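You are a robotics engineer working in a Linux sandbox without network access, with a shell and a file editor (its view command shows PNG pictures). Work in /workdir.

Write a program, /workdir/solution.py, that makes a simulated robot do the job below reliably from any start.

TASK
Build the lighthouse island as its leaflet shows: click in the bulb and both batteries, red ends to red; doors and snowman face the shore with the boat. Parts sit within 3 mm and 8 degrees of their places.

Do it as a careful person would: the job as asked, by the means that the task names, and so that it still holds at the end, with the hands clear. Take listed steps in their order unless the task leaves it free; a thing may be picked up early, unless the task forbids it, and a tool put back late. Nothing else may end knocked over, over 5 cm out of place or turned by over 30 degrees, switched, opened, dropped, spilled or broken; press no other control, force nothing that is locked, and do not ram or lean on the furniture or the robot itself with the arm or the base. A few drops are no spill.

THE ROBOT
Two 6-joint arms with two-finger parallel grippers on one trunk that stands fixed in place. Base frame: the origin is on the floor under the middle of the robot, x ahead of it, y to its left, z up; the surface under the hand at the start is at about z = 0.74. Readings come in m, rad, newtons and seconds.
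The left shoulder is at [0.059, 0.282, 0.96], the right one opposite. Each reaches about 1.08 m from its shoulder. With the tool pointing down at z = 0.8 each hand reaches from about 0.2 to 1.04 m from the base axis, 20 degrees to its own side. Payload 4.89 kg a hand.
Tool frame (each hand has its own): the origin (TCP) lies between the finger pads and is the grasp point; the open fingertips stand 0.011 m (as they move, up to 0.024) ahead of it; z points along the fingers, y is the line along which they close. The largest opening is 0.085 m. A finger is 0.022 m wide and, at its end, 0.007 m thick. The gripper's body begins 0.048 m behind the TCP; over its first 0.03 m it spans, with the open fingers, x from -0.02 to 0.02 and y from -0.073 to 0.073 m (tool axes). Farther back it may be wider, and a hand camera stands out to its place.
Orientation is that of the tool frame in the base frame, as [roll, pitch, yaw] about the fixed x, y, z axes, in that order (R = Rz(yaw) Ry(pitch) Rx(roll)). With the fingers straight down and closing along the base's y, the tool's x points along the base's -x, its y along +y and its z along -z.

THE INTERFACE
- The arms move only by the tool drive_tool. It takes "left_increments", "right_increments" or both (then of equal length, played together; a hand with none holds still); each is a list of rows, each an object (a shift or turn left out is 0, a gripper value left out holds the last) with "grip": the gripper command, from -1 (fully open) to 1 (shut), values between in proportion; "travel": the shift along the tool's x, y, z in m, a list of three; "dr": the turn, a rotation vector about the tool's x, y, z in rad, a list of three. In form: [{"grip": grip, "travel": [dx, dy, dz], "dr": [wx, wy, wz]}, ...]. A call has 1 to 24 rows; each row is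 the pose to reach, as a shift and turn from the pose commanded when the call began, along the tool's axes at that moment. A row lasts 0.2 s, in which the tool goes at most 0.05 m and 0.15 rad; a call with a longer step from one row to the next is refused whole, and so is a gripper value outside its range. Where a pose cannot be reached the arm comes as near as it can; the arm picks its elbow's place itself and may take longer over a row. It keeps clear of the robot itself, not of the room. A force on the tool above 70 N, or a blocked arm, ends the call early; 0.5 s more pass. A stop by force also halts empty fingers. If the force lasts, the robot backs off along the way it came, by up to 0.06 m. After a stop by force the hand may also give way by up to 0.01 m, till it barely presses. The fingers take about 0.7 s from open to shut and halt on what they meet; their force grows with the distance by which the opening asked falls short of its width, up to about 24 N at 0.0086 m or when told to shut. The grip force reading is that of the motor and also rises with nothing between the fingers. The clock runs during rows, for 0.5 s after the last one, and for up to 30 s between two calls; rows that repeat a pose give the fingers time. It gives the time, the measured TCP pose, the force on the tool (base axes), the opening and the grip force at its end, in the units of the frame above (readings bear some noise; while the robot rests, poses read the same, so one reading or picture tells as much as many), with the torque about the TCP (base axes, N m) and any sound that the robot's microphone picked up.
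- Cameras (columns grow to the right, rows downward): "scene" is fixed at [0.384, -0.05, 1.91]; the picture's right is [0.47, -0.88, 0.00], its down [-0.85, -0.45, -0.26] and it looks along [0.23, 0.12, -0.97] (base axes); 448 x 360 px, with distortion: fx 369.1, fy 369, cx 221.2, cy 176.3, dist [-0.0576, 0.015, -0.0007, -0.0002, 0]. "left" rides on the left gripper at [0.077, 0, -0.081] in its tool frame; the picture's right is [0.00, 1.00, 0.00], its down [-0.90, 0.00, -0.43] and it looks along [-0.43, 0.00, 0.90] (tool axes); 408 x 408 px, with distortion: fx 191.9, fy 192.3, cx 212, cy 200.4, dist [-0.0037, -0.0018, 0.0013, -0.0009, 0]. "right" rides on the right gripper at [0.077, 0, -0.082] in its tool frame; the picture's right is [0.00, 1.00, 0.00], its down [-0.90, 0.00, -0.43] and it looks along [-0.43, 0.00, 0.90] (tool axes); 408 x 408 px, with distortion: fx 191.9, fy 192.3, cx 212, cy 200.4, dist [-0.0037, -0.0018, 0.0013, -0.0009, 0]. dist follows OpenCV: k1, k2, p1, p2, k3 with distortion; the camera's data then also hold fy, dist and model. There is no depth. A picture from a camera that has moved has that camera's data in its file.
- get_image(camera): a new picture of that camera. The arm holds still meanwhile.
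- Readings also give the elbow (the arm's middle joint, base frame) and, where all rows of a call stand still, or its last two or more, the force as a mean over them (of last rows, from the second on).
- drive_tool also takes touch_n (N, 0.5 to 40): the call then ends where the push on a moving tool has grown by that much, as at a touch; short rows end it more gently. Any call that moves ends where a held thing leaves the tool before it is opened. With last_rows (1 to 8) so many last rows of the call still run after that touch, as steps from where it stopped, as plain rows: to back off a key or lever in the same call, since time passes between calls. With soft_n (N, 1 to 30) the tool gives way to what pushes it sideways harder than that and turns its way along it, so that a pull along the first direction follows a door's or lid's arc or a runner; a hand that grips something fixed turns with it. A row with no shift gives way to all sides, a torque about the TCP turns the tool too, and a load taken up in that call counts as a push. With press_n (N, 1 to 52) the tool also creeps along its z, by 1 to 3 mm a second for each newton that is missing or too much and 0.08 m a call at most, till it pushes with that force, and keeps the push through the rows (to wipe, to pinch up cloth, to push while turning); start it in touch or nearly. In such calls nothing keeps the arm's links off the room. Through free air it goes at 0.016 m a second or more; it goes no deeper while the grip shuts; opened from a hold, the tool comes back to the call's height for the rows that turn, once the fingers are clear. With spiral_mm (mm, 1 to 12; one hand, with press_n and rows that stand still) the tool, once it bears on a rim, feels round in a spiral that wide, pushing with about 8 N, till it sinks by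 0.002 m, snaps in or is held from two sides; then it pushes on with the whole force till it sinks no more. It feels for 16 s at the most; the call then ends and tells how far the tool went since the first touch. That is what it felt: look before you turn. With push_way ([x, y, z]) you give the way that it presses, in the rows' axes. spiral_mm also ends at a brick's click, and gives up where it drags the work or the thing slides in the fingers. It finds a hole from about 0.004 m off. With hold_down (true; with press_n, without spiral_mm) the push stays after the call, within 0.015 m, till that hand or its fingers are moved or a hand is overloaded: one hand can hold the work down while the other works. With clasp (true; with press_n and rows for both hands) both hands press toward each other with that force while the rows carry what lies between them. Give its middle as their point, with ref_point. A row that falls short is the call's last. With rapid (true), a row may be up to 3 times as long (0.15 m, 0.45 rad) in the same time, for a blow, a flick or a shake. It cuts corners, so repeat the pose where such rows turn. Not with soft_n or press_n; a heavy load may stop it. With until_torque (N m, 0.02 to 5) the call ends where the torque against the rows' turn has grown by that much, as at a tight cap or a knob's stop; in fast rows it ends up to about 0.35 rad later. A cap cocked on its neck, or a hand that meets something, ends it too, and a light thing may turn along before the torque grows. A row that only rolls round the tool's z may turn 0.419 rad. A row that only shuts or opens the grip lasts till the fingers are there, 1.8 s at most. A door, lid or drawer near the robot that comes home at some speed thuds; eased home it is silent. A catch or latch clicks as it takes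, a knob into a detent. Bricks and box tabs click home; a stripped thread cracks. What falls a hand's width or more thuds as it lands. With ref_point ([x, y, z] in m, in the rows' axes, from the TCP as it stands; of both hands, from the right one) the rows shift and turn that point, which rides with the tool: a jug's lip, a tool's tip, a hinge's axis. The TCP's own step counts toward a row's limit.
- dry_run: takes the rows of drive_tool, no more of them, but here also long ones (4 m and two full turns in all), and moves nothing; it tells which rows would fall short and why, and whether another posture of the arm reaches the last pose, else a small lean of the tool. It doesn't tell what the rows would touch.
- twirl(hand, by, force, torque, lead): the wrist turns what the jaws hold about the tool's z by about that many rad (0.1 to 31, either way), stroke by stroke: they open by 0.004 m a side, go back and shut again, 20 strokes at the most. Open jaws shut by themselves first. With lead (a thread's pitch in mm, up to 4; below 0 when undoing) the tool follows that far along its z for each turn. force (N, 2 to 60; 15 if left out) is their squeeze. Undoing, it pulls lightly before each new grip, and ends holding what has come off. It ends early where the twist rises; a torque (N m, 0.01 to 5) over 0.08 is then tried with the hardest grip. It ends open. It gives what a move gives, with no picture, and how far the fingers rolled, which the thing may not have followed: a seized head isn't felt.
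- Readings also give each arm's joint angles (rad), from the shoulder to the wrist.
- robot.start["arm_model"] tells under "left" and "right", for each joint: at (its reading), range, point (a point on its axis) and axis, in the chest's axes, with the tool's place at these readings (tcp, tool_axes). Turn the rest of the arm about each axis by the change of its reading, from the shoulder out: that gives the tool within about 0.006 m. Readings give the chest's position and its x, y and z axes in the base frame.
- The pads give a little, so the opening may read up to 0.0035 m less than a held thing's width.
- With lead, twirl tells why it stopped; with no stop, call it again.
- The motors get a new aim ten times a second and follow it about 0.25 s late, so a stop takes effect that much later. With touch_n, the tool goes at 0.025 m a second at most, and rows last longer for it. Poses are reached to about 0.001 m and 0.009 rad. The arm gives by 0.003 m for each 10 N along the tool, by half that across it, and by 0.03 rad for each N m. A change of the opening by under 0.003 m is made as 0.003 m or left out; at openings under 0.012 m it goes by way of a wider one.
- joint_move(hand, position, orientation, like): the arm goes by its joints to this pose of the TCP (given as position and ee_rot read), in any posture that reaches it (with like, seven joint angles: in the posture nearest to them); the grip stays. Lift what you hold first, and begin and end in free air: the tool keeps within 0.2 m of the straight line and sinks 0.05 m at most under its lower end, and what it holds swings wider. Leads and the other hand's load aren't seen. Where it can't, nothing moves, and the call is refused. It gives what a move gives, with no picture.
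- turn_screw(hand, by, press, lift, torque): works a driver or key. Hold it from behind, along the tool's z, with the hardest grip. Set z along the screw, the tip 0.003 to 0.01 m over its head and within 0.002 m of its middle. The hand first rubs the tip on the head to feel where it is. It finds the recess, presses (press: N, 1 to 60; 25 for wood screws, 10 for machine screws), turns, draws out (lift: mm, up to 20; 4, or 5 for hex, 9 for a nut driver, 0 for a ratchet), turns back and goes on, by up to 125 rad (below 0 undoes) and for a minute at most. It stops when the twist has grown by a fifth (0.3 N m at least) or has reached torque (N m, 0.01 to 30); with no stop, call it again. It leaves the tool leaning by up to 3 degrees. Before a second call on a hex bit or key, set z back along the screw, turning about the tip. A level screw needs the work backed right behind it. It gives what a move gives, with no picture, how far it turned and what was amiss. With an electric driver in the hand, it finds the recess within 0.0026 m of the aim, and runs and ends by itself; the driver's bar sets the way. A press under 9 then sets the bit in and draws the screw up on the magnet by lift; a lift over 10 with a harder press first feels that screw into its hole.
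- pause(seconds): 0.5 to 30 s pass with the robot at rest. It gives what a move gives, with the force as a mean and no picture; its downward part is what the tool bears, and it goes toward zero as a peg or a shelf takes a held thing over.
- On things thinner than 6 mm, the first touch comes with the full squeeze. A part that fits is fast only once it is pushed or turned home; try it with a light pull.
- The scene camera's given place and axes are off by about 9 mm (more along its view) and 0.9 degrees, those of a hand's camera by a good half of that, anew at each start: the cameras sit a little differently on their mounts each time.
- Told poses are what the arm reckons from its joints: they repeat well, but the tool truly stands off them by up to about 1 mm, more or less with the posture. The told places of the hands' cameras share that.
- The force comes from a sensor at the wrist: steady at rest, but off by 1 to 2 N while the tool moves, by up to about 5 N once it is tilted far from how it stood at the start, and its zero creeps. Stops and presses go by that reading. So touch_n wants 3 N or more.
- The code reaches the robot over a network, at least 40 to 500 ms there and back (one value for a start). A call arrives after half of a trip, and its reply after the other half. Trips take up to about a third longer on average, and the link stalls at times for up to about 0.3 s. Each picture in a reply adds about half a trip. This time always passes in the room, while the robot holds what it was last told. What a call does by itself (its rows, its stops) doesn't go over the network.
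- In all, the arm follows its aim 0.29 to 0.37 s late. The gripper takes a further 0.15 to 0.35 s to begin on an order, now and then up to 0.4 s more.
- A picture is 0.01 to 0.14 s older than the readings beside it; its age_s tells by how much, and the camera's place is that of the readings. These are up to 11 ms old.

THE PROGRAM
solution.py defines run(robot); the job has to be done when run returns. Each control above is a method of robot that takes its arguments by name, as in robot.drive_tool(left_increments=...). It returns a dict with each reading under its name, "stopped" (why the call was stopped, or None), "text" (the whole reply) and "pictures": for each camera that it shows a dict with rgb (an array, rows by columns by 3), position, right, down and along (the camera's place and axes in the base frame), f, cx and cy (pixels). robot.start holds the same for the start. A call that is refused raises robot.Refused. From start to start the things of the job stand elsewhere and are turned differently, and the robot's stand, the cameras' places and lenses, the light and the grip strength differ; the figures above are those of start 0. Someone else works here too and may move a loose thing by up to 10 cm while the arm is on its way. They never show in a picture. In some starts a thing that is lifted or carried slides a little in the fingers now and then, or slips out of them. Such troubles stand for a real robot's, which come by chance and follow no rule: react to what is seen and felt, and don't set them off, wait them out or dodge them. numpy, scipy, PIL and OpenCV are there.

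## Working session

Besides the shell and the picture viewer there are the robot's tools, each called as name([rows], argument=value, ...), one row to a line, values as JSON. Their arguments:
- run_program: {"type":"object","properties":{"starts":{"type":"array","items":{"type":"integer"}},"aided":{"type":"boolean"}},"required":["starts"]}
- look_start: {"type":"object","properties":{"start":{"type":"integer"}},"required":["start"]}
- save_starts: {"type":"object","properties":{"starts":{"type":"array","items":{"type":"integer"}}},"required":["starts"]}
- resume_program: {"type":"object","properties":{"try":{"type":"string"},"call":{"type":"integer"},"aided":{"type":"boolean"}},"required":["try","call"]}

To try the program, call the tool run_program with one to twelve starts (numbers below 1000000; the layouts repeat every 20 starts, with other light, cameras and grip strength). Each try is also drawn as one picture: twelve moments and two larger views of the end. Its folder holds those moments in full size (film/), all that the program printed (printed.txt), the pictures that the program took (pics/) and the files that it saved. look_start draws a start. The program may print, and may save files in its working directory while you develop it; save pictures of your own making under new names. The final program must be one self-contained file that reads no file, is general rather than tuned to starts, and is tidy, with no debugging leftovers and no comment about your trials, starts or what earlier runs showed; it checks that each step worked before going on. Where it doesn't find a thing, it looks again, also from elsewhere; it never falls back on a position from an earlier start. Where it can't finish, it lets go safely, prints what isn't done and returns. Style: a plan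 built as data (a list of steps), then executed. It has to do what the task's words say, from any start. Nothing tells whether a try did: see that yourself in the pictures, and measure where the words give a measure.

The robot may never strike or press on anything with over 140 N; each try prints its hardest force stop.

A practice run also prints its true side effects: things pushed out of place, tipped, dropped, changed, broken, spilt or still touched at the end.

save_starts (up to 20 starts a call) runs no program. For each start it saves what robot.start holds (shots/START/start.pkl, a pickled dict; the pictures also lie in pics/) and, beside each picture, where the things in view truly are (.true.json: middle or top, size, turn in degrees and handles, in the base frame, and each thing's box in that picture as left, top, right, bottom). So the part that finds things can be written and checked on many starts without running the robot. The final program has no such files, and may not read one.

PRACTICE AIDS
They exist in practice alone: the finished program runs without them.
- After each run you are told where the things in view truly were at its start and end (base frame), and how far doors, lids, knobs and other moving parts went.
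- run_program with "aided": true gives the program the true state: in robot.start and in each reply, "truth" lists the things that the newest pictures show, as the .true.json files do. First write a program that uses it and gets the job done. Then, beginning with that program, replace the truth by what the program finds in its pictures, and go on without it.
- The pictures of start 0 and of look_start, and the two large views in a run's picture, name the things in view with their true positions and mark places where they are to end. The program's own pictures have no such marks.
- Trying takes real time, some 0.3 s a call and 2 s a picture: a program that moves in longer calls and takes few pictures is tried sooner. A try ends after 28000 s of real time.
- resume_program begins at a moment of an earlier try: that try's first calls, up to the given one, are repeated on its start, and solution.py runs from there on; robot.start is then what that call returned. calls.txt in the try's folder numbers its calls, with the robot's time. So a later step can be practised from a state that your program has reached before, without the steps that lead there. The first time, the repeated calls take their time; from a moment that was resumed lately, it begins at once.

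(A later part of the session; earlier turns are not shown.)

```bash
cd /workdir && cat src/c_view.py src/d_find.py
```

```text
# ---------------------------------------------------------------- pictures

# Brightness, red to green and blue to green, as logarithms relative to the table's: middles and spreads.
COLOURS = {
    "table": ((-0.1, 0.0, 0.0), (0.4, 0.035, 0.03)),
    "glass": ((0.1, 0.0, -0.02), (0.3, 0.04, 0.03)),
    "white": ((0.2, 0.15, -0.09), (0.3, 0.045, 0.035)),
    "dark": ((-0.8, 0.14, -0.07), (0.35, 0.05, 0.04)),
    "sand": ((-0.15, 0.26, -0.33), (0.3, 0.05, 0.06)),
    "brown": ((-0.6, 0.39, -0.37), (0.3, 0.07, 0.09)),
    "red": ((-0.5, 0.85, -0.08), (0.45, 0.25, 0.08)),
    "green": ((-0.65, -0.35, -0.33), (0.4, 0.13, 0.1)),
    "yellow": ((-0.25, 0.33, -0.78), (0.3, 0.07, 0.2)),
    "mint": ((-0.1, -0.11, -0.08), (0.4, 0.045, 0.03)),
    "navy": ((-0.8, 0.05, 0.05), (0.3, 0.08, 0.06)),
    "blue": ((-0.75, -0.22, 0.08), (0.3, 0.08, 0.04)),
}
CHANNEL = {name: k for k, name in enumerate(COLOURS)}
Outline = namedtuple("Outline", "points pixels normals weight telling shade")


class View:
    """One picture of a hand camera, with the camera's true place."""

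    def __init__(self, picture, mount, opening, tint=None):
        self.rgb = picture["rgb"].astype(np.float32)
        self.size = np.array(self.rgb.shape[1::-1])
        self.focal = np.array([picture["f"], picture.get("fy", picture["f"])])
        self.centre = np.array([picture["cx"], picture["cy"]])
        self.distortion = np.array(picture.get("dist", np.zeros(5)), float)
        axes = np.array([picture["right"], picture["down"], picture["along"]]).T
        self.told = frame(picture["position"], Rotation.from_matrix(axes).as_matrix())
        self.tool = self.told @ inverse(LENS)
        self.opening = opening
        self.mount(mount)
        self.tint = self.table_tint() if tint is None else tint

    def mount(self, offset):
        self.pose = self.told @ offset
        self.eye = self.pose[:3, 3]
        gripper = gripper_mesh(round(self.opening / MM))
        covered = np.zeros(self.rgb.shape[:2], np.uint8)
        for face in self.pixels(apply(self.tool, gripper.points))[gripper.faces]:
            cv2.fillConvexPoly(covered, np.round(face).astype(np.int32), 1)
        self.free = cv2.dilate(covered, np.ones((5, 5))) == 0
        self.free[[0, 1, 2, -3, -2, -1]] = self.free[:, [0, 1, 2, -3, -2, -1]] = False

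    def table_tint(self):
        ground = np.mgrid[-0.2:0.2:0.005, -0.2:0.2:0.005, 0:1].reshape(3, -1).T + (*self.eye[:2], TABLE)
        logs = np.log(self.rgb[self.cells(self.pixels(ground[self.sees(ground)]))] + 8)
        return np.median(logs[logs[:, 2] - logs[:, 0] > 0.5 * np.percentile(logs[:, 2] - logs[:, 0], 90)], axis=0)

    @cached_property
    def tones(self):
        logs = np.log(cv2.GaussianBlur(self.rgb, (3, 3), 0.6) + 8) - self.tint
        return np.dstack([logs.mean(2), logs[..., 0] - logs[..., 1], logs[..., 2] - logs[..., 1]])

    @cached_property
    def shares(self):
        """For each pixel, how much it is of each colour."""
        like = np.dstack([np.exp(-0.5 * (((self.tones - middle) / spread) ** 2).sum(2))
                          for middle, spread in COLOURS.values()])
        return like / (like[..., CHANNEL["glass"] + 1:].sum(2) + like[..., :2].max(2) + 0.01)[..., None]

    @cached_property
    def plain(self):
        """Which pixels have the table's hue."""
        return np.abs(self.tones[..., 1:]).max(2) < 0.09

    @cached_property
    def ridges(self):
        """Thin bright (up to 1) and dark (down to -1) lines on things of the table's hue."""
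        light = self.tones[..., 0].astype(np.float32)
        plain = cv2.erode((self.plain & self.free).astype(np.uint8), np.ones((3, 3)))
        return np.clip((light - cv2.GaussianBlur(light, (0, 0), 1.8)) / 0.025, -1, 1) * plain

    @cached_property
    def slopes(self):
        """The products of the colours' slopes across and down, evened out between faint and strong edges."""
        soft = cv2.GaussianBlur(self.rgb, (0, 0), 0.8)
        across, down = (cv2.Sobel(soft, cv2.CV_32F, *order) / 8 for order in ((1, 0), (0, 1)))
        products = np.dstack([(across * across).mean(2), 2 * (across * down).mean(2), (down * down).mean(2)])
        return products / (cv2.dilate(products[..., 0] + products[..., 2], np.ones((5, 5))) + 4)[..., None]

    def pixels(self, points):
        q = (points - self.eye) @ self.pose[:3, :3]
        x, y = (np.clip(q[..., k] / np.maximum(q[..., 2], MM), -2.5, 2.5) for k in (0, 1))
        k1, k2, p1, p2, k3 = self.distortion
        r = x * x + y * y
        gain = 1 + r * (k1 + r * (k2 + r * k3))
        return np.stack([x * gain + 2 * p1 * x * y + p2 * (r + 2 * x * x),
                         y * gain + 2 * p2 * x * y + p1 * (r + 2 * y * y)], -1) * self.focal + self.centre

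    def rays(self, pixels):
        flat = (np.asarray(pixels, float) - self.centre) / self.focal
        true = cv2.undistortPoints(flat.reshape(-1, 1, 2), np.eye(3), self.distortion)[:, 0]
        return unit(np.c_[true, np.ones(len(true))] @ self.pose[:3, :3].T)

    def on_level(self, pixels, z):
        rays = self.rays(pixels)
        return self.eye + rays * (z - self.eye[2]) / np.minimum(rays[:, 2:], -0.01)

    def cells(self, pixels):
        u, v = np.moveaxis(np.clip(np.round(pixels), 0, self.size - 1).astype(int), -1, 0)
        return v, u

    def sample(self, pixels):
        pixels = pixels.astype(np.float32)
        return cv2.remap(self.rgb, pixels[..., 0], pixels[..., 1], cv2.INTER_CUBIC, borderMode=cv2.BORDER_REPLICATE)

    def sees(self, points, covers=()):
        seen = self.free[self.cells(self.pixels(points))]
        for mesh, pose in covers:
            seen[seen] = ~mesh.hides(pose, self.eye, points[seen])
        return seen

    def outline(self, mesh, pose, covers=(), spacing=2.5):
        """Points on what shows of the mesh's edges or hoops."""
        if len(mesh.hoops):
            points, shade = mesh.hoops[:, :3], mesh.hoops[:, 3]
            way = self.pixels(apply(pose, points + 0.01 * np.cross(UP, points))) - self.pixels(apply(pose, points))
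            weight = telling = np.ones(len(points))
        else:
            first, second = mesh.facing(apply(inverse(pose), self.eye))[mesh.sides.T]
            shown = np.flatnonzero((first != second) | (mesh.sharp & first))
            start, end = self.pixels(apply(pose, mesh.points))[mesh.edges[shown].T]
            length = np.linalg.norm(end - start, axis=1)
            count = np.where(length < 0.5, 0, np.maximum(1, np.round(length / spacing))).astype(int)
            edge = np.repeat(np.arange(len(shown)), count)
            share = ((np.arange(len(edge)) - (np.cumsum(count) - count)[edge] + 0.5) / count[edge])[:, None]
            a, b = mesh.points[mesh.edges[shown[edge]].T]
            points, way, shade = a + share * (b - a), (end - start)[edge], np.zeros(len(edge))
            weight = length[edge] / count[edge] / spacing
            telling = np.where((first != second)[shown[edge]] & self.rim(mesh, pose, points, way), 1, 0.3)
        seen = self.sees(apply(pose, points), [(mesh, pose), *covers])
        return Outline(points[seen], self.pixels(apply(pose, points[seen])), unit(way)[seen, ::-1] * (1, -1),
                       weight[seen], telling[seen], shade[seen])

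    def rim(self, mesh, pose, points, ways):
        """Which points of an outline have the background on one side."""
        if not len(points):
            return np.zeros(0, bool)
        beside = self.pixels(apply(pose, points)) + np.array([1, -1])[:, None, None] * unit(ways)[:, ::-1] * (1, -1)
        depths = mesh.cast(apply(inverse(pose), self.eye), self.rays(beside.reshape(-1, 2)) @ pose[:3, :3])[0]
        return np.isinf(depths).reshape(2, -1).any(0)

    def snap(self, outline, reach):
        """The offset to the likeliest edge or line along each normal, and its contrast."""
        steps = np.arange(-reach - 2, reach + 2.01, 0.5)
        line = outline.pixels[:, None] + steps[:, None] * outline.normals[:, None]
        along = (outline.normals[:, ::-1] * (1, -1))[:, None]
        profile = sum(self.sample(line + k * along) for k in (-1, 0, 1)) / 3
        slope = np.linalg.norm(profile[:, 4:-2] - profile[:, 2:-4], axis=2) / np.sqrt(3)
        ridge = (2 * profile[:, 3:-3] - profile[:, 6:] - profile[:, :-6]).mean(2)
        signal = np.where(outline.shade[:, None], np.maximum(ridge * outline.shade[:, None], 0), slope)
        before, here, after, steps = signal[:, :-2], signal[:, 1:-1], signal[:, 2:], steps[4:-4]
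        merit = np.where((here >= before) & (here > after), np.sqrt(here) * np.exp(-1.4 * (steps / reach) ** 2), 0)
        best = np.arange(len(line)), merit.argmax(1)
        bend = np.minimum(before[best] - 2 * here[best] + after[best], -1e-6)
        found = merit[best] > 0
        return found * (steps[best[1]] + 0.25 * (before[best] - after[best]) / bend), found * here[best]

    def agreement(self, outline):
        if not len(outline.points):
            return 0.0
        offset, contrast = self.snap(outline, 2.5)
        weight = outline.weight * outline.telling
        return weight @ (np.exp(-(offset / 0.9) ** 2) * np.clip((contrast - 1.5) / 4, 0, 1)) / (weight.sum() + 2)

    def traced(self, mesh, pose):
        """The outline moved onto the picture's edges; a thing that keeps its place in the hand keeps them."""
        outline = self.outline(mesh, pose)
        if not len(outline.points):
            return outline
        offset, contrast = self.snap(outline, 2.5)
        return outline._replace(pixels=outline.pixels + offset[:, None] * outline.normals,
                                weight=outline.weight * np.clip((contrast - 1.5) / 4, 0, 1))


def fit_edges(sights, spread, reaches):
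    """Finds the numbers x, each about zero with its spread, that lay meshes on the edges in pictures.

    A sight is (view, mesh, covers, place), where place(x) gives the mesh's pose."""
    spread = np.asarray(spread, float)
    basis = np.diag(spread)[spread > 0]
    x = np.zeros(len(basis))
    for reach in reaches:
        misses, slopes, weights = [], [], []
        for view, mesh, covers, place in sights:
            outline = view.outline(mesh, place(x @ basis), covers)
            if len(outline.points):
                offset, contrast = view.snap(outline, reach)
                nudged = np.array([apply(place(x @ basis + 0.01 * b), outline.points) for b in basis])
                slopes.append(((view.pixels(nudged) - outline.pixels) * outline.normals).sum(2).T / 0.01)
                misses.append(offset)
                weights.append(outline.weight * np.clip((contrast - 2.5) / 8, 0, 1))
        if not misses:
            break
        miss, slope, weight = np.concatenate(misses), np.concatenate(slopes), np.concatenate(weights)
        step = np.zeros(len(x))
        for scale in (1, 0.5, 0.3, 0.3, 0.3):
            trust = weight / (1 + ((slope @ step - miss) / (scale * reach)) ** 2) ** 2
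            step = np.linalg.solve(slope.T @ (slope * trust[:, None]) + np.eye(len(x)), slope.T @ (trust * miss) - x)
        x += step
    return x @ basis


def refine(mesh, pose, views, spread, covers=(), reaches=(4, 3, 2, 1.5), pivot=None):
    """The pose fitted to the pictures; it shifts and turns along the pivot's axes."""
    pivot = frame(pose[:3, 3]) if pivot is None else pivot
    rest = inverse(pivot) @ pose

    def place(x):
        return pivot @ twist(x) @ rest

    return place(fit_edges([(view, mesh, covers, place) for view in views], spread, reaches))


def support(view, mesh, pose, covers=()):
    """How well the mesh's silhouette lies on edges of the picture, from 0 to 1."""
    return view.agreement(view.outline(mesh, pose, covers))


def firm_support(view, mesh, pose, covers=()):
    """The lesser support of the edges that run along the mesh and across it; a shift either way shows in it."""
    outline = view.outline(mesh, pose, covers)
    along = unit(view.pixels(apply(pose, outline.points + (MM, 0, 0))) - outline.pixels)
    across = abs((along * outline.normals).sum(1)) > 0.5
    return min(view.agreement(outline._replace(weight=outline.weight * chosen)) for chosen in (across, ~across))


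def edge_match(view, outline, poses):
    """For each pose, how well the outline's points then lie on edges that run their way."""
    cells = view.cells(view.pixels(outline.points @ poses[:, :3, :3].transpose(0, 2, 1) + poses[:, None, :3, 3]))
    x, y = outline.normals.T
    edge = (view.slopes[cells] * np.c_[x * x, x * y, y * y]).sum(2)
    weight = outline.weight * outline.telling
    return (np.where(outline.shade, view.ridges[cells] * outline.shade, edge) * view.free[cells]) @ weight / (
        weight.sum() + 2)


def locate(view, mesh, pose, pivot, ranges, covers=(), tries=3):
    """The likeliest poses, refined, within ranges of shift and turn along the pivot's axes."""
    ranges, rest = np.array(ranges, float), inverse(pivot) @ pose
    pitch = max(gap(view.pose, pose) / view.focal[0], ranges[:3].max() / 12)
    size = np.linalg.norm(apply(rest, mesh.points), axis=1).max()
    counts = np.ceil(ranges / np.repeat((pitch, 2 * pitch / size), 3)).astype(int)
    steps = [np.linspace(-r, r, 2 * count + 1) for r, count in zip(ranges, counts)]
    shifts = np.array([frame(shift) for shift in product(*steps[:3])])
    found = []
    for turn in product(*steps[3:]):
        turned = twist((0, 0, 0, *turn)) @ rest
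        poses = pivot @ shifts @ turned
        scores = edge_match(view, view.outline(mesh, pivot @ turned, covers, 4), poses)
        found += [(scores[k], poses[k]) for k in np.argsort(-scores)[:20]]
    best = []
    for _, pose in sorted(found, key=lambda f: -f[0]):
        if len(best) < tries and all(abs(untwist(inverse(other) @ pose) * np.repeat((1, size), 3)).max() > 2.5 * pitch
                                     for other in best):
            best.append(pose)
    return [refine(mesh, pose, [view], ranges / 2, covers, (2.5, 2, 1.5), pivot) for pose in best]
# ---------------------------------------------------------------- finding things

@dataclass(eq=False)
class Thing:
    """Something seen lying at a spot, which is a level frame on the surface under it."""
    kind: Kind
    rest: Rest
    spot: np.ndarray
    score: float
    faced: bool = False

    def spans(self, places):
        """Which places lie within its bounds, seen from above."""
        points = apply(self.rest.pose, self.kind.mesh.points)[:, :2]
        local = apply(inverse(self.spot), places)[:, :2]
        return ((local > points.min(0) - 2 * MM) & (local < points.max(0) + 2 * MM)).all(1)

    def overlaps(self, other):
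        return self.spans(other.spot[None, :3, 3])[0] or other.spans(self.spot[None, :3, 3])[0]

    @property
    def pose(self):
        return self.spot @ self.rest.pose

    @property
    def body(self):
        return self.kind.mesh, self.pose


class Stencil:
    """A grid of points on and round a mesh as a view has it, with the colours due there."""

    def __init__(self, view, kind, pose, n=14):
        mesh = kind.mesh
        corners = view.pixels(apply(pose, mesh.points))
        low, high = corners.min(0), corners.max(0)
        pitch = np.sqrt((high - low + 1).prod()) / n
        across, down = (np.arange(a - 2.5 * pitch, b + 2.5 * pitch, pitch) for a, b in zip(low, high))
        rays = view.rays(np.dstack(np.meshgrid(across, down)).reshape(-1, 2))
        depth, face = mesh.cast(apply(inverse(pose), view.eye), rays @ pose[:3, :3])
        hit = np.isfinite(depth)
        near = cv2.dilate(hit.reshape(len(down), -1).astype(np.uint8), np.ones((5, 5))).ravel() > 0
        depth[~hit] = np.linalg.norm(apply(pose, mesh.middle) - view.eye)
        self.view, self.inside = view, hit[near]
        self.points = (view.eye + rays * depth[:, None])[near]
        self.channels = np.array([CHANNEL[c] for c in np.where(hit, mesh.colours[face], kind.colour)[near]], int)

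    def match(self, points):
        """About 1 where the points have the colours due and the surroundings have not."""
        rows, columns = self.view.cells(self.view.pixels(points))
        share = self.view.shares[rows, columns, self.channels]
        worth = np.where(self.inside, (share - 0.2) / 0.8, -share) * self.view.free[rows, columns]
        return worth.sum(-1) / max(self.inside.sum(), 1)


@lru_cache(maxsize=16)
def seeds(view, colour, smallest=0.9):
    """The middles of the picture's patches of a colour, the widest first."""
    patch = (cv2.GaussianBlur(view.shares[..., CHANNEL[colour]], (3, 3), 0) > 0.4) & view.free
    depth = cv2.GaussianBlur(cv2.distanceTransform(patch.astype(np.uint8), cv2.DIST_L2, 5), (3, 3), 0)
    rows, columns = np.nonzero((depth >= cv2.dilate(depth, np.ones((7, 7)))) & (depth > smallest))
    labels, found = cv2.connectedComponents(patch.astype(np.uint8))[1], []
    for cell in sorted(zip(rows, columns), key=lambda c: -depth[c]):
        if all(labels[cell] != labels[other] or np.hypot(*np.subtract(cell, other)) > 2 * depth[other] + 3
               for other in found):
            found.append(cell)
    return [cell[::-1] for cell in found]


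def settle(views, kind, rest, spot, span, turn):
    """The spot shifted by up to `span` and turned by up to `turn` till the colours agree best."""
    stencils = [Stencil(view, kind, spot @ rest.pose) for view in views]
    trials = np.array(list(product((0, -1, 1), (0, -1, 1), (0, -1, 1) if turn else (0,))))
    best, step = np.zeros(3), np.array([span, span, turn]) / 2
    for _ in range(5):
        moves = best + trials * step
        spots = np.array([frame(spot[:3, 3] + (x, y, 0), yaw=yaw_of(spot) + yaw) for x, y, yaw in moves])
        changes = spots @ inverse(spot)
        scores = sum(s.match(s.points @ changes[:, :3, :3].transpose(0, 2, 1) + changes[:, None, :3, 3])
                     for s in stencils) / len(stencils)
        best, step = moves[scores.argmax()], step * 0.55
    return scores.max(), spots[scores.argmax()]


def hoop_match(view, mesh, pose, shifts):
    points = apply(pose, mesh.hoops[:, :3]) + shifts[:, None]
    return (view.ridges[view.cells(view.pixels(points))] * mesh.hoops[:, 3]).mean(1)


def rate(view, kind, pose, covers=()):
    """How surely the picture shows the kind in this pose, from 0 to 1. Sand on sand shows by its edges alone."""
    if len(kind.mesh.hoops):
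        looks = 2.5 * hoop_match(view, kind.mesh, pose, np.zeros((1, 3)))[0]
    elif kind.colour == ISLAND.colour and apply(pose, kind.mesh.points)[:, 2].min() > SAND - 3 * MM:
        looks = 0.6
    else:
        stencil = Stencil(view, kind, pose)
        looks = max(stencil.match(stencil.points), 0.25)
    return np.sqrt(np.clip(looks, 0, 1)) * support(view, kind.mesh, pose, covers)


def sharpen(view, kind, rest, spot, covers=(), reaches=(4, 3, 2, 1.5)):
    spread = (0.01, 0.01, 0, 0, 0, 0.3 * bool(rest.turns))
    pose = refine(kind.mesh, spot @ rest.pose, [view], spread, covers, reaches, spot)
    return Thing(kind, rest, pose @ inverse(rest.pose), rest.credit * rate(view, kind, pose, covers))


def search(views, kind, rest, place, span, yaws):
    """The best colour match for a kind near a place."""
    turn = (yaws[1] - yaws[0]) / 2 if len(yaws) > 1 else 0
    return max((settle(views, kind, rest, frame(place, yaw=yaw), span, turn) for yaw in yaws), key=lambda m: m[0])


def yaws_of(rest, step):
    return np.arange(0, 360 / rest.turns - 1, step) * DEG if rest.turns else np.zeros(1)


def guesses(view, kind, rest, level, wanted):
    """Spots at a level where the picture may show the kind; `wanted` picks among places."""
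    points = apply(rest.pose, kind.mesh.points)
    if len(kind.mesh.hoops):
        busy = cv2.blur(np.abs(view.ridges), (15, 15))
        pixels = np.argwhere(busy > 0.1 + np.median(busy[view.free]))[::2, ::-1]
        places = view.on_level(np.r_[pixels, [view.centre]], level + points[:, 2].max() / 2)
        places[:, 2] = level
        places = places[wanted(places)]
        for yaw in yaws_of(rest, 15) if len(places) else ():
            scores = hoop_match(view, kind.mesh, frame(yaw=yaw) @ rest.pose, places)
            if scores.max() > 0.15:
                yield frame(places[scores.argmax()], yaw=yaw)
        return
    height = 0.6 * points[kind.mesh.faces[kind.mesh.colours == kind.colour], 2].max()
    for pixel in seeds(view, kind.colour):
        place = view.on_level([pixel], level + height) - height * UP
        if wanted(place)[0]:
            span = np.linalg.norm(points[:, :2], axis=1).max()
            score, spot = search([view], kind, rest, place[0], span, yaws_of(rest, 45 if rest.turns < 4 else 26))
            if score > 0.25:
                yield spot


def front_scores(view, kind, pose, turns, covers=()):
    """For each turn of the part about its axis: how clearly its front shows, and how squarely it faces the eye."""
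    r, z, bearing, beside = np.array(kind.front.marks).T
    angles = turns[:, None, None] + (bearing + np.array([[0], [-1], [1]]) * beside) * DEG
    points = apply(pose, np.stack([r * np.sin(angles), -r * np.cos(angles), z + 0 * angles], -1) * MM)
    pixels = view.pixels(points).reshape(len(turns), -1, 2).astype(np.float32)
    tone = cv2.remap(view.tones[..., kind.front.tone].astype(np.float32), pixels, None, cv2.INTER_LINEAR)
    tone = tone.reshape(angles.shape)
    clarity = np.clip((tone[:, :1] - tone[:, 1:]) / kind.front.contrast, -1, 1.5).mean((1, 2))
    eye = apply(inverse(pose), view.eye)
    square = np.cos(turns - np.arctan2(eye[0], -eye[1])) * (angle_between(eye, UP) > 22 * DEG)
    return clarity, square * view.sees(points.reshape(-1, 3), covers).reshape(len(turns), -1).all(1)


def find_front(view, kind, pose, covers=()):
    """The turn at which the picture best shows the part's front, how clearly, and which turns are in plain view."""
    clarity, square = front_scores(view, kind, pose, DEGREES, covers)
    clarity = np.where((square > 0.55) & kind.alike, np.maximum(clarity, 0), 0)
    best = DEGREES[clarity.argmax()]
    weight = np.maximum(clarity - clarity.max() / 2, 0) * (abs(wrap(DEGREES - best)) < 20 * DEG)
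    turn = wrap(best + weight @ wrap(DEGREES - best) / max(weight.sum(), 1e-9))
    trace("front", kind.name, clarity.max(), turn / DEG, square[clarity.argmax()])  # dev
    return turn, clarity.max(), square > 0.8


def is_bare(view, place, covers):
    """Whether the picture shows nothing but table round the place."""
    points = np.mgrid[-0.04:0.041:0.005, -0.04:0.041:0.005, 0:1].reshape(3, -1).T + (*place[:2], TABLE)
    points = points[view.sees(points, covers)]
    trace("bare", len(points), view.plain[view.cells(view.pixels(points))].mean() if len(points) else 0)  # dev
    return len(points) > 30 and view.plain[view.cells(view.pixels(points))].mean() > 0.9


def find_leaflet(views):
    """Where the leaflet's foot and lower corners part its paper from the table: score and pose."""
    def sheet(x, y):
        return x, y, 0.005 + 1.555 * x

    pairs = [(sheet(0.008, y), (-0.016, y, 0)) for y in np.linspace(-0.19, 0.19, 8)]
    pairs += [(sheet(x, 0.202 * s), sheet(x, 0.228 * s)) for x in (0.008, 0.018, 0.028) for s in (1, -1)]
    places = np.mgrid[0.6:1.15:0.008, -0.4:0.4:0.008, 0:1].reshape(3, -1).T + TABLE * UP
    found = []
    for yaw in np.arange(-24, 25, 2) * DEG:
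        points = apply(frame(yaw=yaw), pairs) + places[:, None, None]
        scores = 0
        for view in views:
            cells = view.cells(view.pixels(points))
            plain = view.plain[cells]
            scores += (view.free[cells].all(2) & plain[..., 1] & ~plain[..., 0]).mean(1) / len(views)
        found.append((scores.max(), frame(places[scores.argmax()], yaw=yaw)))
    score, pose = max(found, key=lambda f: f[0])
    return score, refine(LEAFLET, pose, views, (0.008, 0.008, 0, 0, 0, 0.03), reaches=(6, 4, 3, 2))


def find_island(views, places, yaws):
    """The island in several pictures, searched round the given places."""
    rest = ISLAND.rests[0]
    _, spot = max((search(views, ISLAND, rest, place, 0.14, yaws) for place in places), key=lambda m: m[0])
    return settle(views, ISLAND, rest, spot, 0.02, 6 * DEG)[1]


def calibrate(views, island):
    """How the camera that took these pictures of the island sits on its mount, and the island's pose."""
    def placer(view):
        return lambda x: view.pose @ inverse(view.told @ mount @ twist(x[:6])) @ island @ twist(x[6:])

    def misses(x):
        return np.r_[np.concatenate([(view.pixels(apply(placer(view)(x * spread), marks)) - pixels).ravel()
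                                     for view, pixels in zip(views, seen)]), x]

    mount = inverse(views[0].told) @ views[0].pose
    spread = np.array([0.005] * 3 + [0.012] * 3 + [0.01, 0.01, 0, 0, 0, 0.05])
    marks = np.c_[octagon(0.13, 0.07, 0.03), np.full(8, 0.022)]
    seen = []
    for view in views:
        pose = settle([view], ISLAND, ISLAND.rests[0], island, 0.02, 5 * DEG)[1]
        pose = refine(ISLAND.mesh, pose, [view], (0.01, 0.01, 0.01, 0.02, 0.02, 0.05), reaches=(7, 5, 4, 3, 2))
        seen.append(view.pixels(apply(pose, marks)))
    x = least_squares(misses, np.zeros(12), loss="soft_l1").x * spread
    for reaches in ((3, 2, 1.5, 1.5), ()):
        mount, island = mount @ twist(x[:6]), island @ twist(x[6:])
        for view in views:
            view.mount(mount)
        x = fit_edges([(view, ISLAND.mesh, (), placer(view)) for view in views], spread, reaches)
    return mount, island
```

```bash
cd /workdir && cat src/e_arm.py src/f_bench.py
```

```text
# ---------------------------------------------------------------- room to move

SHOULDER, OTHER_ARM = np.array([0.06, 0.42, 0.96]), np.array([0.06, -0.35, 0.98])
UPPER_ARM, FOREARM, SIDESTEP, WRIST, HAND = 0.425, 0.392, 0.134, 0.1, 0.242


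def tool_pose(place, yaw, lean=0.0):
    """The tool with its closing line level. At yaw 0 its camera is behind it and it leans ahead."""
    c, s = np.cos(lean), np.sin(lean)
    return frame(place, yaw=yaw) @ frame(axes=[[-c, 0, s], [0, 1, 0], [-s, 0, -c]])


def lean_of(tool):
    return np.arctan2(-tool[..., 2, 0], -tool[..., 2, 2])


def is_level(tool):
    """Whether the fingers point sideways."""
    return abs(lean_of(tool)) > 70 * DEG


def postures(side, tools):
    """For each tool pose: the arm's strain (infinite out of reach), its last joint, and points in its links."""
    mirror = np.array([1, side, 1])
    x, z, place = (tools[:, :3, k] * mirror for k in (0, 2, 3))
    wrist = place - HAND * z - SHOULDER
    flat = np.maximum(np.hypot(wrist[:, 0], wrist[:, 1]), SIDESTEP)
    heading = np.arctan2(wrist[:, 1], wrist[:, 0]) + np.arcsin(SIDESTEP / flat)
    out = np.c_[np.cos(heading), np.sin(heading), 0 * heading]
    across = np.cross(UP, out)
    link = unit(np.cross(z, across))
    knuckle = wrist - WRIST * link
    r, h = (knuckle * out).sum(1), knuckle[:, 2]
    elbow = np.arccos(np.clip((r * r + h * h - UPPER_ARM ** 2 - FOREARM ** 2) / (2 * UPPER_ARM * FOREARM), -1, 1))
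    slope = np.arctan2(r, h) - np.arctan2(FOREARM * np.sin(elbow), UPPER_ARM + FOREARM * np.cos(elbow)) + elbow
    bend = slope + np.arctan2(link[:, 2], (link * out).sum(1))
    roll = np.arctan2((np.cross(link, x) * z).sum(1), -(link * x).sum(1))
    forearm = knuckle + SIDESTEP * across
    back = -np.sin(slope)[:, None] * out - np.cos(slope)[:, None] * UP
    links = SHOULDER + np.stack([wrist + 0.04 * z, wrist, wrist - 0.02 * z, knuckle, (knuckle + forearm) / 2, forearm,
                                 forearm + 0.07 * back, forearm + 0.14 * back], 1)
    slack = np.array([elbow - 0.22, 2.76 - elbow, 2.97 - abs(roll), bend + 1, 4.6 - bend, 10 * (r - 0.12),
                      0.9 - abs((z * across).sum(1)), 4 * (np.linalg.norm(links - OTHER_ARM, axis=2).min(1) - 0.27)])
    return np.where(slack.min(0) > 0, (np.maximum(1 - slack / 0.35, 0) ** 2).sum(0), np.inf), roll, links * mirror


class Relief:
    """The heights of what stands on the table, as maps grown sideways by several margins.

    It is `complete` if it has all the parts, and `inner` gives the corners of an area well off the table's edges.
    Other people's things may stand beside the work area, so a bank is taken to rise there."""
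    CELL, CORNER, SHAPE = 2 * MM, np.array([0.1, -0.9]), np.array([700, 900])
    MARGINS = (0, 4, 8, 14)
    LINK = 56

    def __init__(self, bodies, complete, inner):
        self.complete, self.inner = complete, inner
        outside = abs(self.CORNER[1] + self.CELL * np.arange(self.SHAPE[1])) - WORK_HALF_WIDTH
        heights = np.tile(np.where(outside > 0, TABLE + outside, 0).astype(np.float32), (self.SHAPE[0], 1))
        for mesh, pose in bodies:
            points = apply(pose, mesh.coat)
            np.maximum.at(heights, self.cells(points), points[:, 2].astype(np.float32))
        self.maps = {m: cv2.dilate(heights, cv2.getStructuringElement(cv2.MORPH_ELLIPSE, (m + 1, m + 1)))
                     for m in (*self.MARGINS, self.LINK)}

    def cells(self, points):
        return tuple(np.clip(np.round((points[..., k] - self.CORNER[k]) / self.CELL).astype(int), 0, self.SHAPE[k] - 1)
                     for k in (0, 1))

    def depths(self, points, margins):
        """For each margin, how far the points lie under the grown things."""
        cells = self.cells(points)
        return [self.maps[m][cells] - points[..., 2] for m in margins]

    def room(self, places):
        """How far each place is from the nearest thing."""
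        bare = (self.maps[0] == 0).astype(np.uint8)
        return cv2.distanceTransform(bare, cv2.DIST_L2, 5)[self.cells(places)] * self.CELL

    def outside(self, places):
        """How far each place is out of the inner area."""
        return np.linalg.norm(places[:, :2] - np.clip(places[:, :2], *self.inner), axis=1)

    def blocks(self, eye, target):
        line = np.linspace(eye, target + 0.03 * unit(eye - target), 80)
        return (self.depths(line, [4])[0] > 0).any()


def spread_out(tools, cloud):
    return cloud @ tools[:, :3, :3].transpose(0, 2, 1) + tools[:, None, :3, 3]


# ---------------------------------------------------------------- a hand

class Trouble(Exception):
    """A step did not go as it should; the job looks again and tries anew. `place` is where things may have changed."""

    def __init__(self, what, place=None):
        super().__init__(what)
        self.place = place


class Missing(Trouble):
    """Something is not to be found, though it has been looked for everywhere."""


@dataclass
class Load:
    """A thing in the fingers: how it lay, the opening on it, its pose in the tool frame and its edges in the camera."""
    thing: Thing
    width: float
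    pose: np.ndarray
    outline: Outline


class Hand:
    """An arm. `tool` is its measured pose, in the frame of its pictures, and `aim` the pose last commanded."""
    ROW, LOADED_ROW, TURN = 0.046, 0.03, 0.14
    CRUISE, LOW = TABLE + 0.088, TABLE + 0.03

    def __init__(self, robot, name):
        self.robot, self.name, self.side = robot, name, 1 if name == "left" else -1
        self.read_offset, self.mount, self.load, self.clicked = np.zeros(3), np.eye(4), None, False
        self.read(robot.start)
        self.aim = self.tool
        self.tint = View(robot.start["pictures"][name], self.mount, self.opening).tint

    def read(self, reply):
        axes = Rotation.from_euler("xyz", reply[self.name + "_ee_rot"]).as_matrix()
        self.tool = frame(reply[self.name + "_position"] + self.read_offset, axes)
        self.opening = reply[self.name + "_width"]
        self.force = np.array(reply[self.name + "_ft_force"])  # dev
        self.stopped = reply["stopped"]
        self.clicked |= "snap" in reply["text"]

    def look(self):
        picture = self.robot.get_image(camera=self.name)["pictures"][self.name]
        view = View(picture, self.mount, self.opening, self.tint)
        change = 0.3 * (view.tool - self.tool)[:3, 3]
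        self.read_offset = self.read_offset + change
        self.tool, self.aim = shifted(self.tool, change), shifted(self.aim, change)
        return view

    def cloud(self, opening=None):
        """Points all over the hand and what it holds."""
        points = hand_cloud(round((self.opening if opening is None else opening) / MM))
        return np.r_[points, apply(self.load.pose, self.load.thing.kind.mesh.cloud)] if self.load else points

    def costs(self, tools, relief, cloud):
        """How awkward each pose is; infinite where it is out of reach or something is in the way."""
        _, first, same = np.unique(np.round(tools, 4).reshape(-1, 16) + 0.0, axis=0,
                                   return_index=True, return_inverse=True)
        strain, _, links = postures(self.side, tools[first])
        strain[(relief.depths(links, [relief.LINK])[0] > -relief.LINK * MM).any(1)] = np.inf
        strain[links[:, :, 2].min(1) < TABLE + 0.07] = np.inf
        able = np.flatnonzero(np.isfinite(strain))
        points = spread_out(tools[first[able]], cloud)
        depths = relief.depths(points, relief.MARGINS)
        crowd = np.array([(depth > -margin * MM / 2).sum(1) for margin, depth in zip(relief.MARGINS, depths)])
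        strain[able] += np.where((crowd[0] > 0) | (points[:, :, 2].min(1, initial=2) < TABLE), np.inf,
                                 np.log1p(crowd[1:]).T @ (0.8, 0.4, 0.2))
        return strain[same.ravel()]

    def path(self, start, goal, relief, cloud):
        """Legs up, over everything and down to the goal, or None.

        Where all things are known, a load is led round them and kept low, so that it cannot fall far."""
        turn, share = wrap(yaw_of(goal) - yaw_of(start)), np.linspace(0, 1, 41)
        way, ends = (goal - start)[:3, 3], np.zeros(len(share))
        far = np.linalg.norm(way[:2])
        places = start[:3, 3] + np.outer(share, way)
        if self.load and relief.complete:
            bows, floor, slope = (0, 0.12, -0.12, 0.25, -0.25), self.LOW, max(1.1 * far, 0.1)
            ends[[0, -1]] = places[[0, -1], 2] - places[:, 2].min()
            places[:, 2] = places[:, 2].min()
        else:
            bows, slope = (0,), max(1.5 * far, 0.15)
            floor = np.minimum(self.CRUISE, TABLE + 0.025 + far * np.minimum(share, 1 - share))
        for turn in (turn, turn - np.copysign(2 * np.pi, turn)):
            found = []
            for bow in bows:
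                aside = np.outer(bow * np.sin(np.pi * share), np.cross(UP, way))
                tools = np.array([tool_pose(place, yaw_of(start) + s * turn, (1 - s) * lean_of(start) + s * lean_of(goal))
                                  for place, s in zip(places + aside, share)])
                points, links = spread_out(tools, cloud), postures(self.side, tools)[2]
                need = np.max([ends, floor - points[:, :, 2].min(1), relief.depths(points, [14])[0].max(1) + 0.012,
                               relief.depths(links, [relief.LINK])[0].max(1) + 0.065], axis=0)
                lift = (need - slope * abs(share[:, None] - share)).max(1)
                tools[:, 2, 3] += lift
                strain, roll, _ = postures(self.side, tools)
                if np.isfinite(strain[1:]).all() and abs(np.diff(roll)).max() < 1:
                    found.append((np.mean(lift + 2 * relief.outside(places + aside)) + 0.03 * abs(bow), tools))
            if found:
                tools = min(found, key=lambda f: f[0])[1]
                return [[start, tools[0]], list(tools), [tools[-1], goal]]
        return None

    def rows(self, poses):
        """Poses a row apart along a leg, with a soft start and end."""
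        steps = [untwist(inverse(a) @ b) for a, b in zip(poses, poses[1:])]
        stride = self.LOADED_ROW if self.load else self.ROW
        times = np.cumsum([0] + [max(np.linalg.norm(s[:3]) / stride, np.linalg.norm(s[3:]) / self.TURN, 1e-6)
                                 for s in steps])
        count = int(np.ceil(times[-1]))
        rows = []
        for t in (np.arange(count) + 0.5) / count * times[-1] if times[-1] > 0.3 else ():
            k = np.searchsorted(times, t) - 1
            rows.append(poses[k] @ twist(steps[k] * (t - times[k]) / (times[k + 1] - times[k])))
        return rows + [poses[-1]] * int(times[-1] > 0.005)

    def drive(self, rows, opening=None, since=0, **options):
        """Plays the rows, with the opening from row `since` on; tells whether they ran to their end."""
        grip = {} if opening is None else {"grip": float(np.clip(1 - 2 * opening / 0.0856, -1, 1))}
        for first in range(0, len(rows), 24):
            steps = [untwist(inverse(self.aim) @ pose) for pose in rows[first:first + 24]]
            increments = [dict(travel=s[:3].tolist(), dr=s[3:].tolist(), **(grip if k >= since else {}))
                          for k, s in enumerate(steps, first)]
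            try:
                self.read(self.robot.drive_tool(**{self.name + "_increments": increments}, **options))
            except self.robot.Refused as refusal:
                raise Trouble(f"the {self.name} arm refused a move: {refusal}") from None
            self.aim = self.tool if self.stopped else rows[first + len(steps) - 1]
            if self.load and self.opening < self.load.width - min(4 * MM, self.load.width / 2):
                name, self.load = self.load.thing.kind.name, None
                self.withdraw()
                raise Trouble(f"the {name} slipped out of the fingers", self.tool[:3, 3])
            if self.stopped:
                return False
        return True

    def arrive(self, rows, opening=None, since=0):
        """Plays the rows in free air. An arm that lags gets time, and what it is then still off is made up."""
        goal = rows[-1]
        for attempt in range(3):
            if not self.drive(rows, opening, since):
                raise Trouble(f"the {self.name} hand was stopped on its way: {self.stopped}", self.tool[:3, 3])
            miss = untwist(inverse(goal) @ self.tool)
            if abs(miss[:3]).max() < 1.6 * MM and abs(miss[3:]).max() < DEG:
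                self.aim = goal @ twist(0.2 * miss)
                return
            trace("lag", attempt, miss[:3] / MM, miss[3:] / DEG)  # dev
            self.aim = self.tool if attempt else goal
            rows = self.rows([self.aim, goal]) + [goal]
        if gap(self.tool, goal) > 0.01:
            raise Trouble(f"the {self.name} hand does not get where it should")

    def line(self, *goals):
        """Rows straight from pose to pose."""
        return [row for leg in zip((self.aim, *goals), goals) for row in self.rows(leg)] or [goals[-1]]

    def lower(self, goal, gently):
        """Slowly straight down till it touches or is at the goal."""
        force, stride = (4, 1.1 * MM) if gently else (6, 2 * MM)
        drop = (self.aim - goal)[2, 3]
        heights = np.linspace(drop, 0, 2 + int(abs(drop) / stride))[1:]
        self.drive([shifted(goal, height * UP) for height in heights], touch_n=force)
        on_line = shifted(goal, (self.tool - goal)[2, 3] * UP)
        if self.stopped and gap(self.tool, on_line) < 1.5 * MM:
            self.aim = on_line

    def withdraw(self):
        """Straight up, clear of what has left the fingers."""
        self.drive(self.line(shifted(self.aim, 0.055 * UP)))

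    def set_opening(self, opening):
        self.drive([self.aim], opening)

    def let_go(self, wider):
        self.load = None
        self.set_opening(min(self.opening + wider, OPEN))

    def travel(self, goal, relief, opening=None):
        """To the goal over everything, by way of an easy posture if need be; it ends at rest."""
        cloud = np.r_[self.cloud(), self.cloud(opening)]
        legs = self.path(self.aim, goal, relief, cloud)
        if legs is None:
            easy = tool_pose((0.5, 0.2 * self.side, TABLE + 0.3), 0)
            first, second = self.path(self.aim, easy, relief, cloud), self.path(easy, goal, relief, cloud)
            if first is None or second is None:
                raise Trouble(f"the {self.name} hand has no way there")
            legs = first + second
        rows = [self.rows(leg) for leg in legs]
        self.arrive(sum(rows, []) + [goal], opening, len(rows[0]))

    def approach(self, goal, relief):
        """To a goal nearby: level at the greater height and then down, if that way is clear."""
        level = max(goal[2, 3], self.aim[2, 3])
        start, end = (shifted(pose, (level - pose[2, 3]) * UP) for pose in (self.aim, goal))
        between = np.array([start @ twist(share * untwist(inverse(start) @ end)) for share in np.linspace(0, 1, 20)])
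        if (relief.depths(spread_out(between, self.cloud()), [4])[0] > -MM).any():
            self.travel(goal, relief)
        else:
            self.arrive(self.line(start, end, goal) + [goal])

    def turning(self, tools):
        """How far the wrist has to turn to each pose."""
        return abs(postures(self.side, tools)[1] - postures(self.side, self.tool[None])[1])

    def vantage(self, target, distance, relief, yaws=None, leans=(0, 12, -12, 24, 36)):
        """The handiest pose from which the camera has the target in its clear field, or None."""
        yaws = np.arange(-165, 180, 15) * DEG if yaws is None else yaws
        aim = LENS[:3, 3] + distance * unit((-0.25, 0, 1))
        tools = np.array([tool_pose((0, 0, 0), yaw, lean * DEG) for yaw in yaws for lean in leans])
        tools[:, :3, 3] = target - tools[:, :3, :3] @ aim
        costs = self.costs(tools, relief, self.cloud(OPEN)) + 2 * abs(lean_of(tools) - leans[0] * DEG)
        costs += 0.4 * self.turning(tools)
        for k in np.argsort(costs)[:np.isfinite(costs).sum()]:
            if not relief.blocks(apply(tools[k], LENS[:3, 3]), target + 0.03 * UP):
                return tools[k]
        return None
# ---------------------------------------------------------------- what is where

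def half_table(side):
    """Places from which pictures cover the left (1) or right (-1) half of the table."""
    return [(x, y * side) for y, xs in ((0.13, (0.46, 0.7, 0.95)), (0.39, (0.95, 0.7, 0.46))) for x in xs]


NEAR_RIM = [(0.3, 0.2), (0.3, -0.2)]


class Bench:
    """What is known of the table: island, leaflet, loose parts, the parts built in, and which to press or check."""
    LIKELY, SURE = 0.33, 0.5

    def __init__(self):
        self.island = self.leaflet = None
        self.inner = np.array([(0.43, -0.2), (0.75, 0.2)])
        self.loose = []
        self.mistaken = []
        self.built = {}
        self.doubted = set()
        self.unclicked = None

    def undone(self):
        return [step for step in PLAN if step not in self.built or step in self.doubted]

    def doubt(self):
        """Asks for a check of each built part that has no other over it."""
        built = [step for step in PLAN if step in self.built]
        self.doubted |= {step for k, step in enumerate(built)
                         if all(np.linalg.norm((step.seat - later.seat)[:2, 3]) > 0.02 for later in built[k + 1:])}

    def buildings(self, without=None):
        return [(step.kind.mesh, self.island @ pose) for step, pose in self.built.items() if step is not without]

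    def fixtures(self):
        bodies = [] if self.leaflet is None else [(LEAFLET, self.leaflet)]
        if self.island is not None:
            bodies += [(ISLAND.mesh, self.island), *self.buildings()]
        return bodies

    def bodies(self, without=None):
        return self.fixtures() + [thing.body for thing in self.loose if not (without and thing.overlaps(without))]

    def relief(self, without=None):
        return Relief(self.bodies(without), sum(self.lacking(0).values()) <= 1, self.inner)

    def widen(self):
        """Takes the table to reach as far to the sides as parts lie on it."""
        sides = [thing.spot[1, 3] for thing in self.loose if thing.score > self.SURE]
        self.inner[:, 1] = max(min(sides + [-0.25]) + 0.05, -0.42), max(sides + [0.25]) - 0.05

    def lacking(self, score):
        """How many parts of each kind are neither built in nor seen so clearly."""
        needed = Counter(step.kind for step in PLAN if step not in self.built)
        return needed - Counter(thing.kind for thing in self.loose if thing.score > score)

    def forget(self, thing):
        self.loose = [other for other in self.loose if not other.overlaps(thing)]

    def dismiss(self, thing):
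        """Forgets a sighting that came to nothing; one like it counts again only if it is clear."""
        self.forget(thing)
        self.mistaken.append(thing)

    def loosen(self, step, pose):
        """A built part that has to be set in anew."""
        del self.built[step]
        rest = step.kind.upright
        self.loose.insert(0, Thing(step.kind, rest, pose @ inverse(rest.pose), 1.0))

    def add(self, things):
        """Of sightings at one place, the clearest stays."""
        kept = []
        for thing in sorted(self.loose + things, key=lambda t: -t.score):
            suspect = any(other.rest is thing.rest and gap(other.spot, thing.spot) < 0.008 for other in self.mistaken)
            if thing.score > (self.SURE if suspect else self.LIKELY) and not any(map(thing.overlaps, kept)):
                kept.append(thing)
        self.loose = kept

    def notice(self, view, fallen=False, stray=None):
        """Drops what the picture shows to be gone, and adds the parts still needed, and the stray kind, that it shows.

        If parts may have fallen, the lacking ones are looked for in every way that they can lie, also on the island."""
        covers, found = self.fixtures(), []
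        for thing in self.loose:
            points = apply(thing.pose, thing.kind.mesh.cloud[::5])
            if gap(thing.spot, view.pose) < 0.4 and view.sees(points).all() and view.sees(
                    points + MM * UP, self.bodies(thing)).mean() > 0.9:
                again = sharpen(view, thing.kind, thing.rest, thing.spot, covers)
                if again.score < 0.2:
                    self.forget(thing)
                found.append(replace(again, faced=thing.faced))
        self.add(found)

        def wanted(places):
            free = (np.linalg.norm(places - view.eye, axis=1) < 0.5) & (abs(places[:, 1]) < WORK_HALF_WIDTH + 0.01)
            on_island = (abs(apply(inverse(self.island), places)[:, :2]) < (0.13, 0.07)).all(1)
            free &= on_island == (places[:, 2] > SAND - MM)
            for thing in self.loose:
                free &= ~thing.spans(places) | (thing.score < self.SURE)
            free[free] = view.sees(places[free] + 8 * MM * UP, covers)
            return free

        kinds = dict.fromkeys(step.kind for step in PLAN if step not in self.built or step.kind is stray)
        lost = [*self.lacking(self.SURE), stray] if fallen else []
        self.add([sharpen(view, kind, rest, spot, covers) for kind in kinds
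                  for rest, level in (product(kind.rests, (TABLE, SAND)) if kind in lost else [(kind.rests[0], TABLE)])
                  for spot in guesses(view, kind, rest, level, wanted)])

    def best(self, kind):
        return next((thing for thing in self.loose if thing.kind is kind), None)

    def free_spots(self, near):
        """Free places on the table within easy reach, well apart, the roomiest and nearest first."""
        (x0, y0), (x1, y1) = self.inner
        places = np.mgrid[x0:x1:0.02, y0:y1:0.02, 0:1].reshape(3, -1).T + TABLE * UP
        room = self.relief().room(places)
        merit = np.minimum(room, 0.12) - 0.15 * np.linalg.norm(places - near, axis=1) - 0.2 * abs(places[:, 0] - 0.52)
        spots = []
        for place in places[room > 0.06][np.argsort(-merit[room > 0.06])]:
            if all(np.linalg.norm(place - spot[:3, 3]) > 0.07 for spot in spots):
                spots.append(frame(place))
        return spots


# ---------------------------------------------------------------- ways to take and set down

Route = namedtuple("Route", "cost hand thing grip grasp goal slack")
FINGER_HALF, SLACK, RELEASE = 11, 14 * MM, 7 * MM


@lru_cache(maxsize=None)
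def grasps(grip):
    """The tool poses of a grip, in the frame of the part's spot. Tips that a lean lifts far reach farther ahead."""
    tools = []
    for yaw, lean in product(grip.yaws, np.array(grip.leans) * DEG):
        x, y, z = grip.tips
        z -= grip.past * np.cos(lean)
        rise = max(0, grip.floor + FINGER_HALF * abs(np.sin(lean)) - z)
        if rise < 3.5 or not grip.final:
            ahead = grip.past * np.sin(lean) + (0 if rise < 3.5 else rise / np.tan(lean))
            place = apply(frame((x, y, z), yaw=yaw * DEG), (ahead, 0, rise))
            tips = tool_pose(place * MM, yaw * DEG, lean)
            tools.append(tips @ frame((0, 0, -tip_length(grip.width * MM))))
    return np.array(tools)


def jaw_cloud(grip, wider):
    return np.r_[hand_cloud(round(grip.width)), hand_cloud(round(min(grip.width * MM + wider, OPEN) / MM))]


def routes(hands, thing, grips, goals, relief):
    """The best way for each hand and grip to bring the thing into one of the goal poses."""
    for hand, grip in product(hands if len(goals) else (), grips):
        taking = thing.spot @ grasps(grip)
        wide, narrow = (hand.costs(taking, relief, jaw_cloud(grip, slack)) for slack in (SLACK, RELEASE))
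        first = np.minimum(wide, narrow + 3) + 3 * abs(lean_of(taking))
        first += postures(hand.side, frame(0.05 * UP) @ taking)[0] + 0.2 * hand.turning(taking)
        setting = np.array(goals)[:, None] @ inverse(thing.rest.pose) @ grasps(grip)
        goal, grasp = np.nonzero(np.isfinite(first) & (abs(setting[..., 2, 1]) < 0.02))
        if not len(goal):
            continue
        setting = setting[goal, grasp]
        costs = first[grasp] + hand.costs(setting, relief, jaw_cloud(grip, RELEASE))
        costs += postures(hand.side, frame(0.04 * UP) @ setting)[0]
        costs += 0.3 * abs(postures(hand.side, setting)[1] - postures(hand.side, taking)[1][grasp])
        costs += 2 * max(0, -hand.side * thing.spot[1, 3]) + (0 if grip.final else 2 + 2 * lean_of(setting) ** 2)
        costs += np.linalg.norm((setting - thing.spot)[:, :2, 3], axis=1)
        best, k = costs.argmin(), grasp[costs.argmin()]
        if np.isfinite(costs[best]):
            slack = SLACK if wide[k] < narrow[k] + 3 else RELEASE
            yield Route(costs[best], hand, thing, grip, grasps(grip)[k], goals[goal[best]], slack)


def rightings(hands, thing, spots, relief):
    """The ways to put a fallen thing down on one of the spots, as upright as can be."""
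    spots = [spot @ frame(yaw=yaw) for spot in spots for yaw in DEGREES[::30]]
    turned = [replace(thing, spot=thing.spot @ frame(yaw=yaw)) for yaw in DEGREES[::360 if thing.rest.turns else 45]]
    for pose in thing.rest.onward:
        found = [route for each in turned for route in routes(hands, each, each.rest.grips, spots @ pose, relief)]
        if found:
            return found
    return []
```

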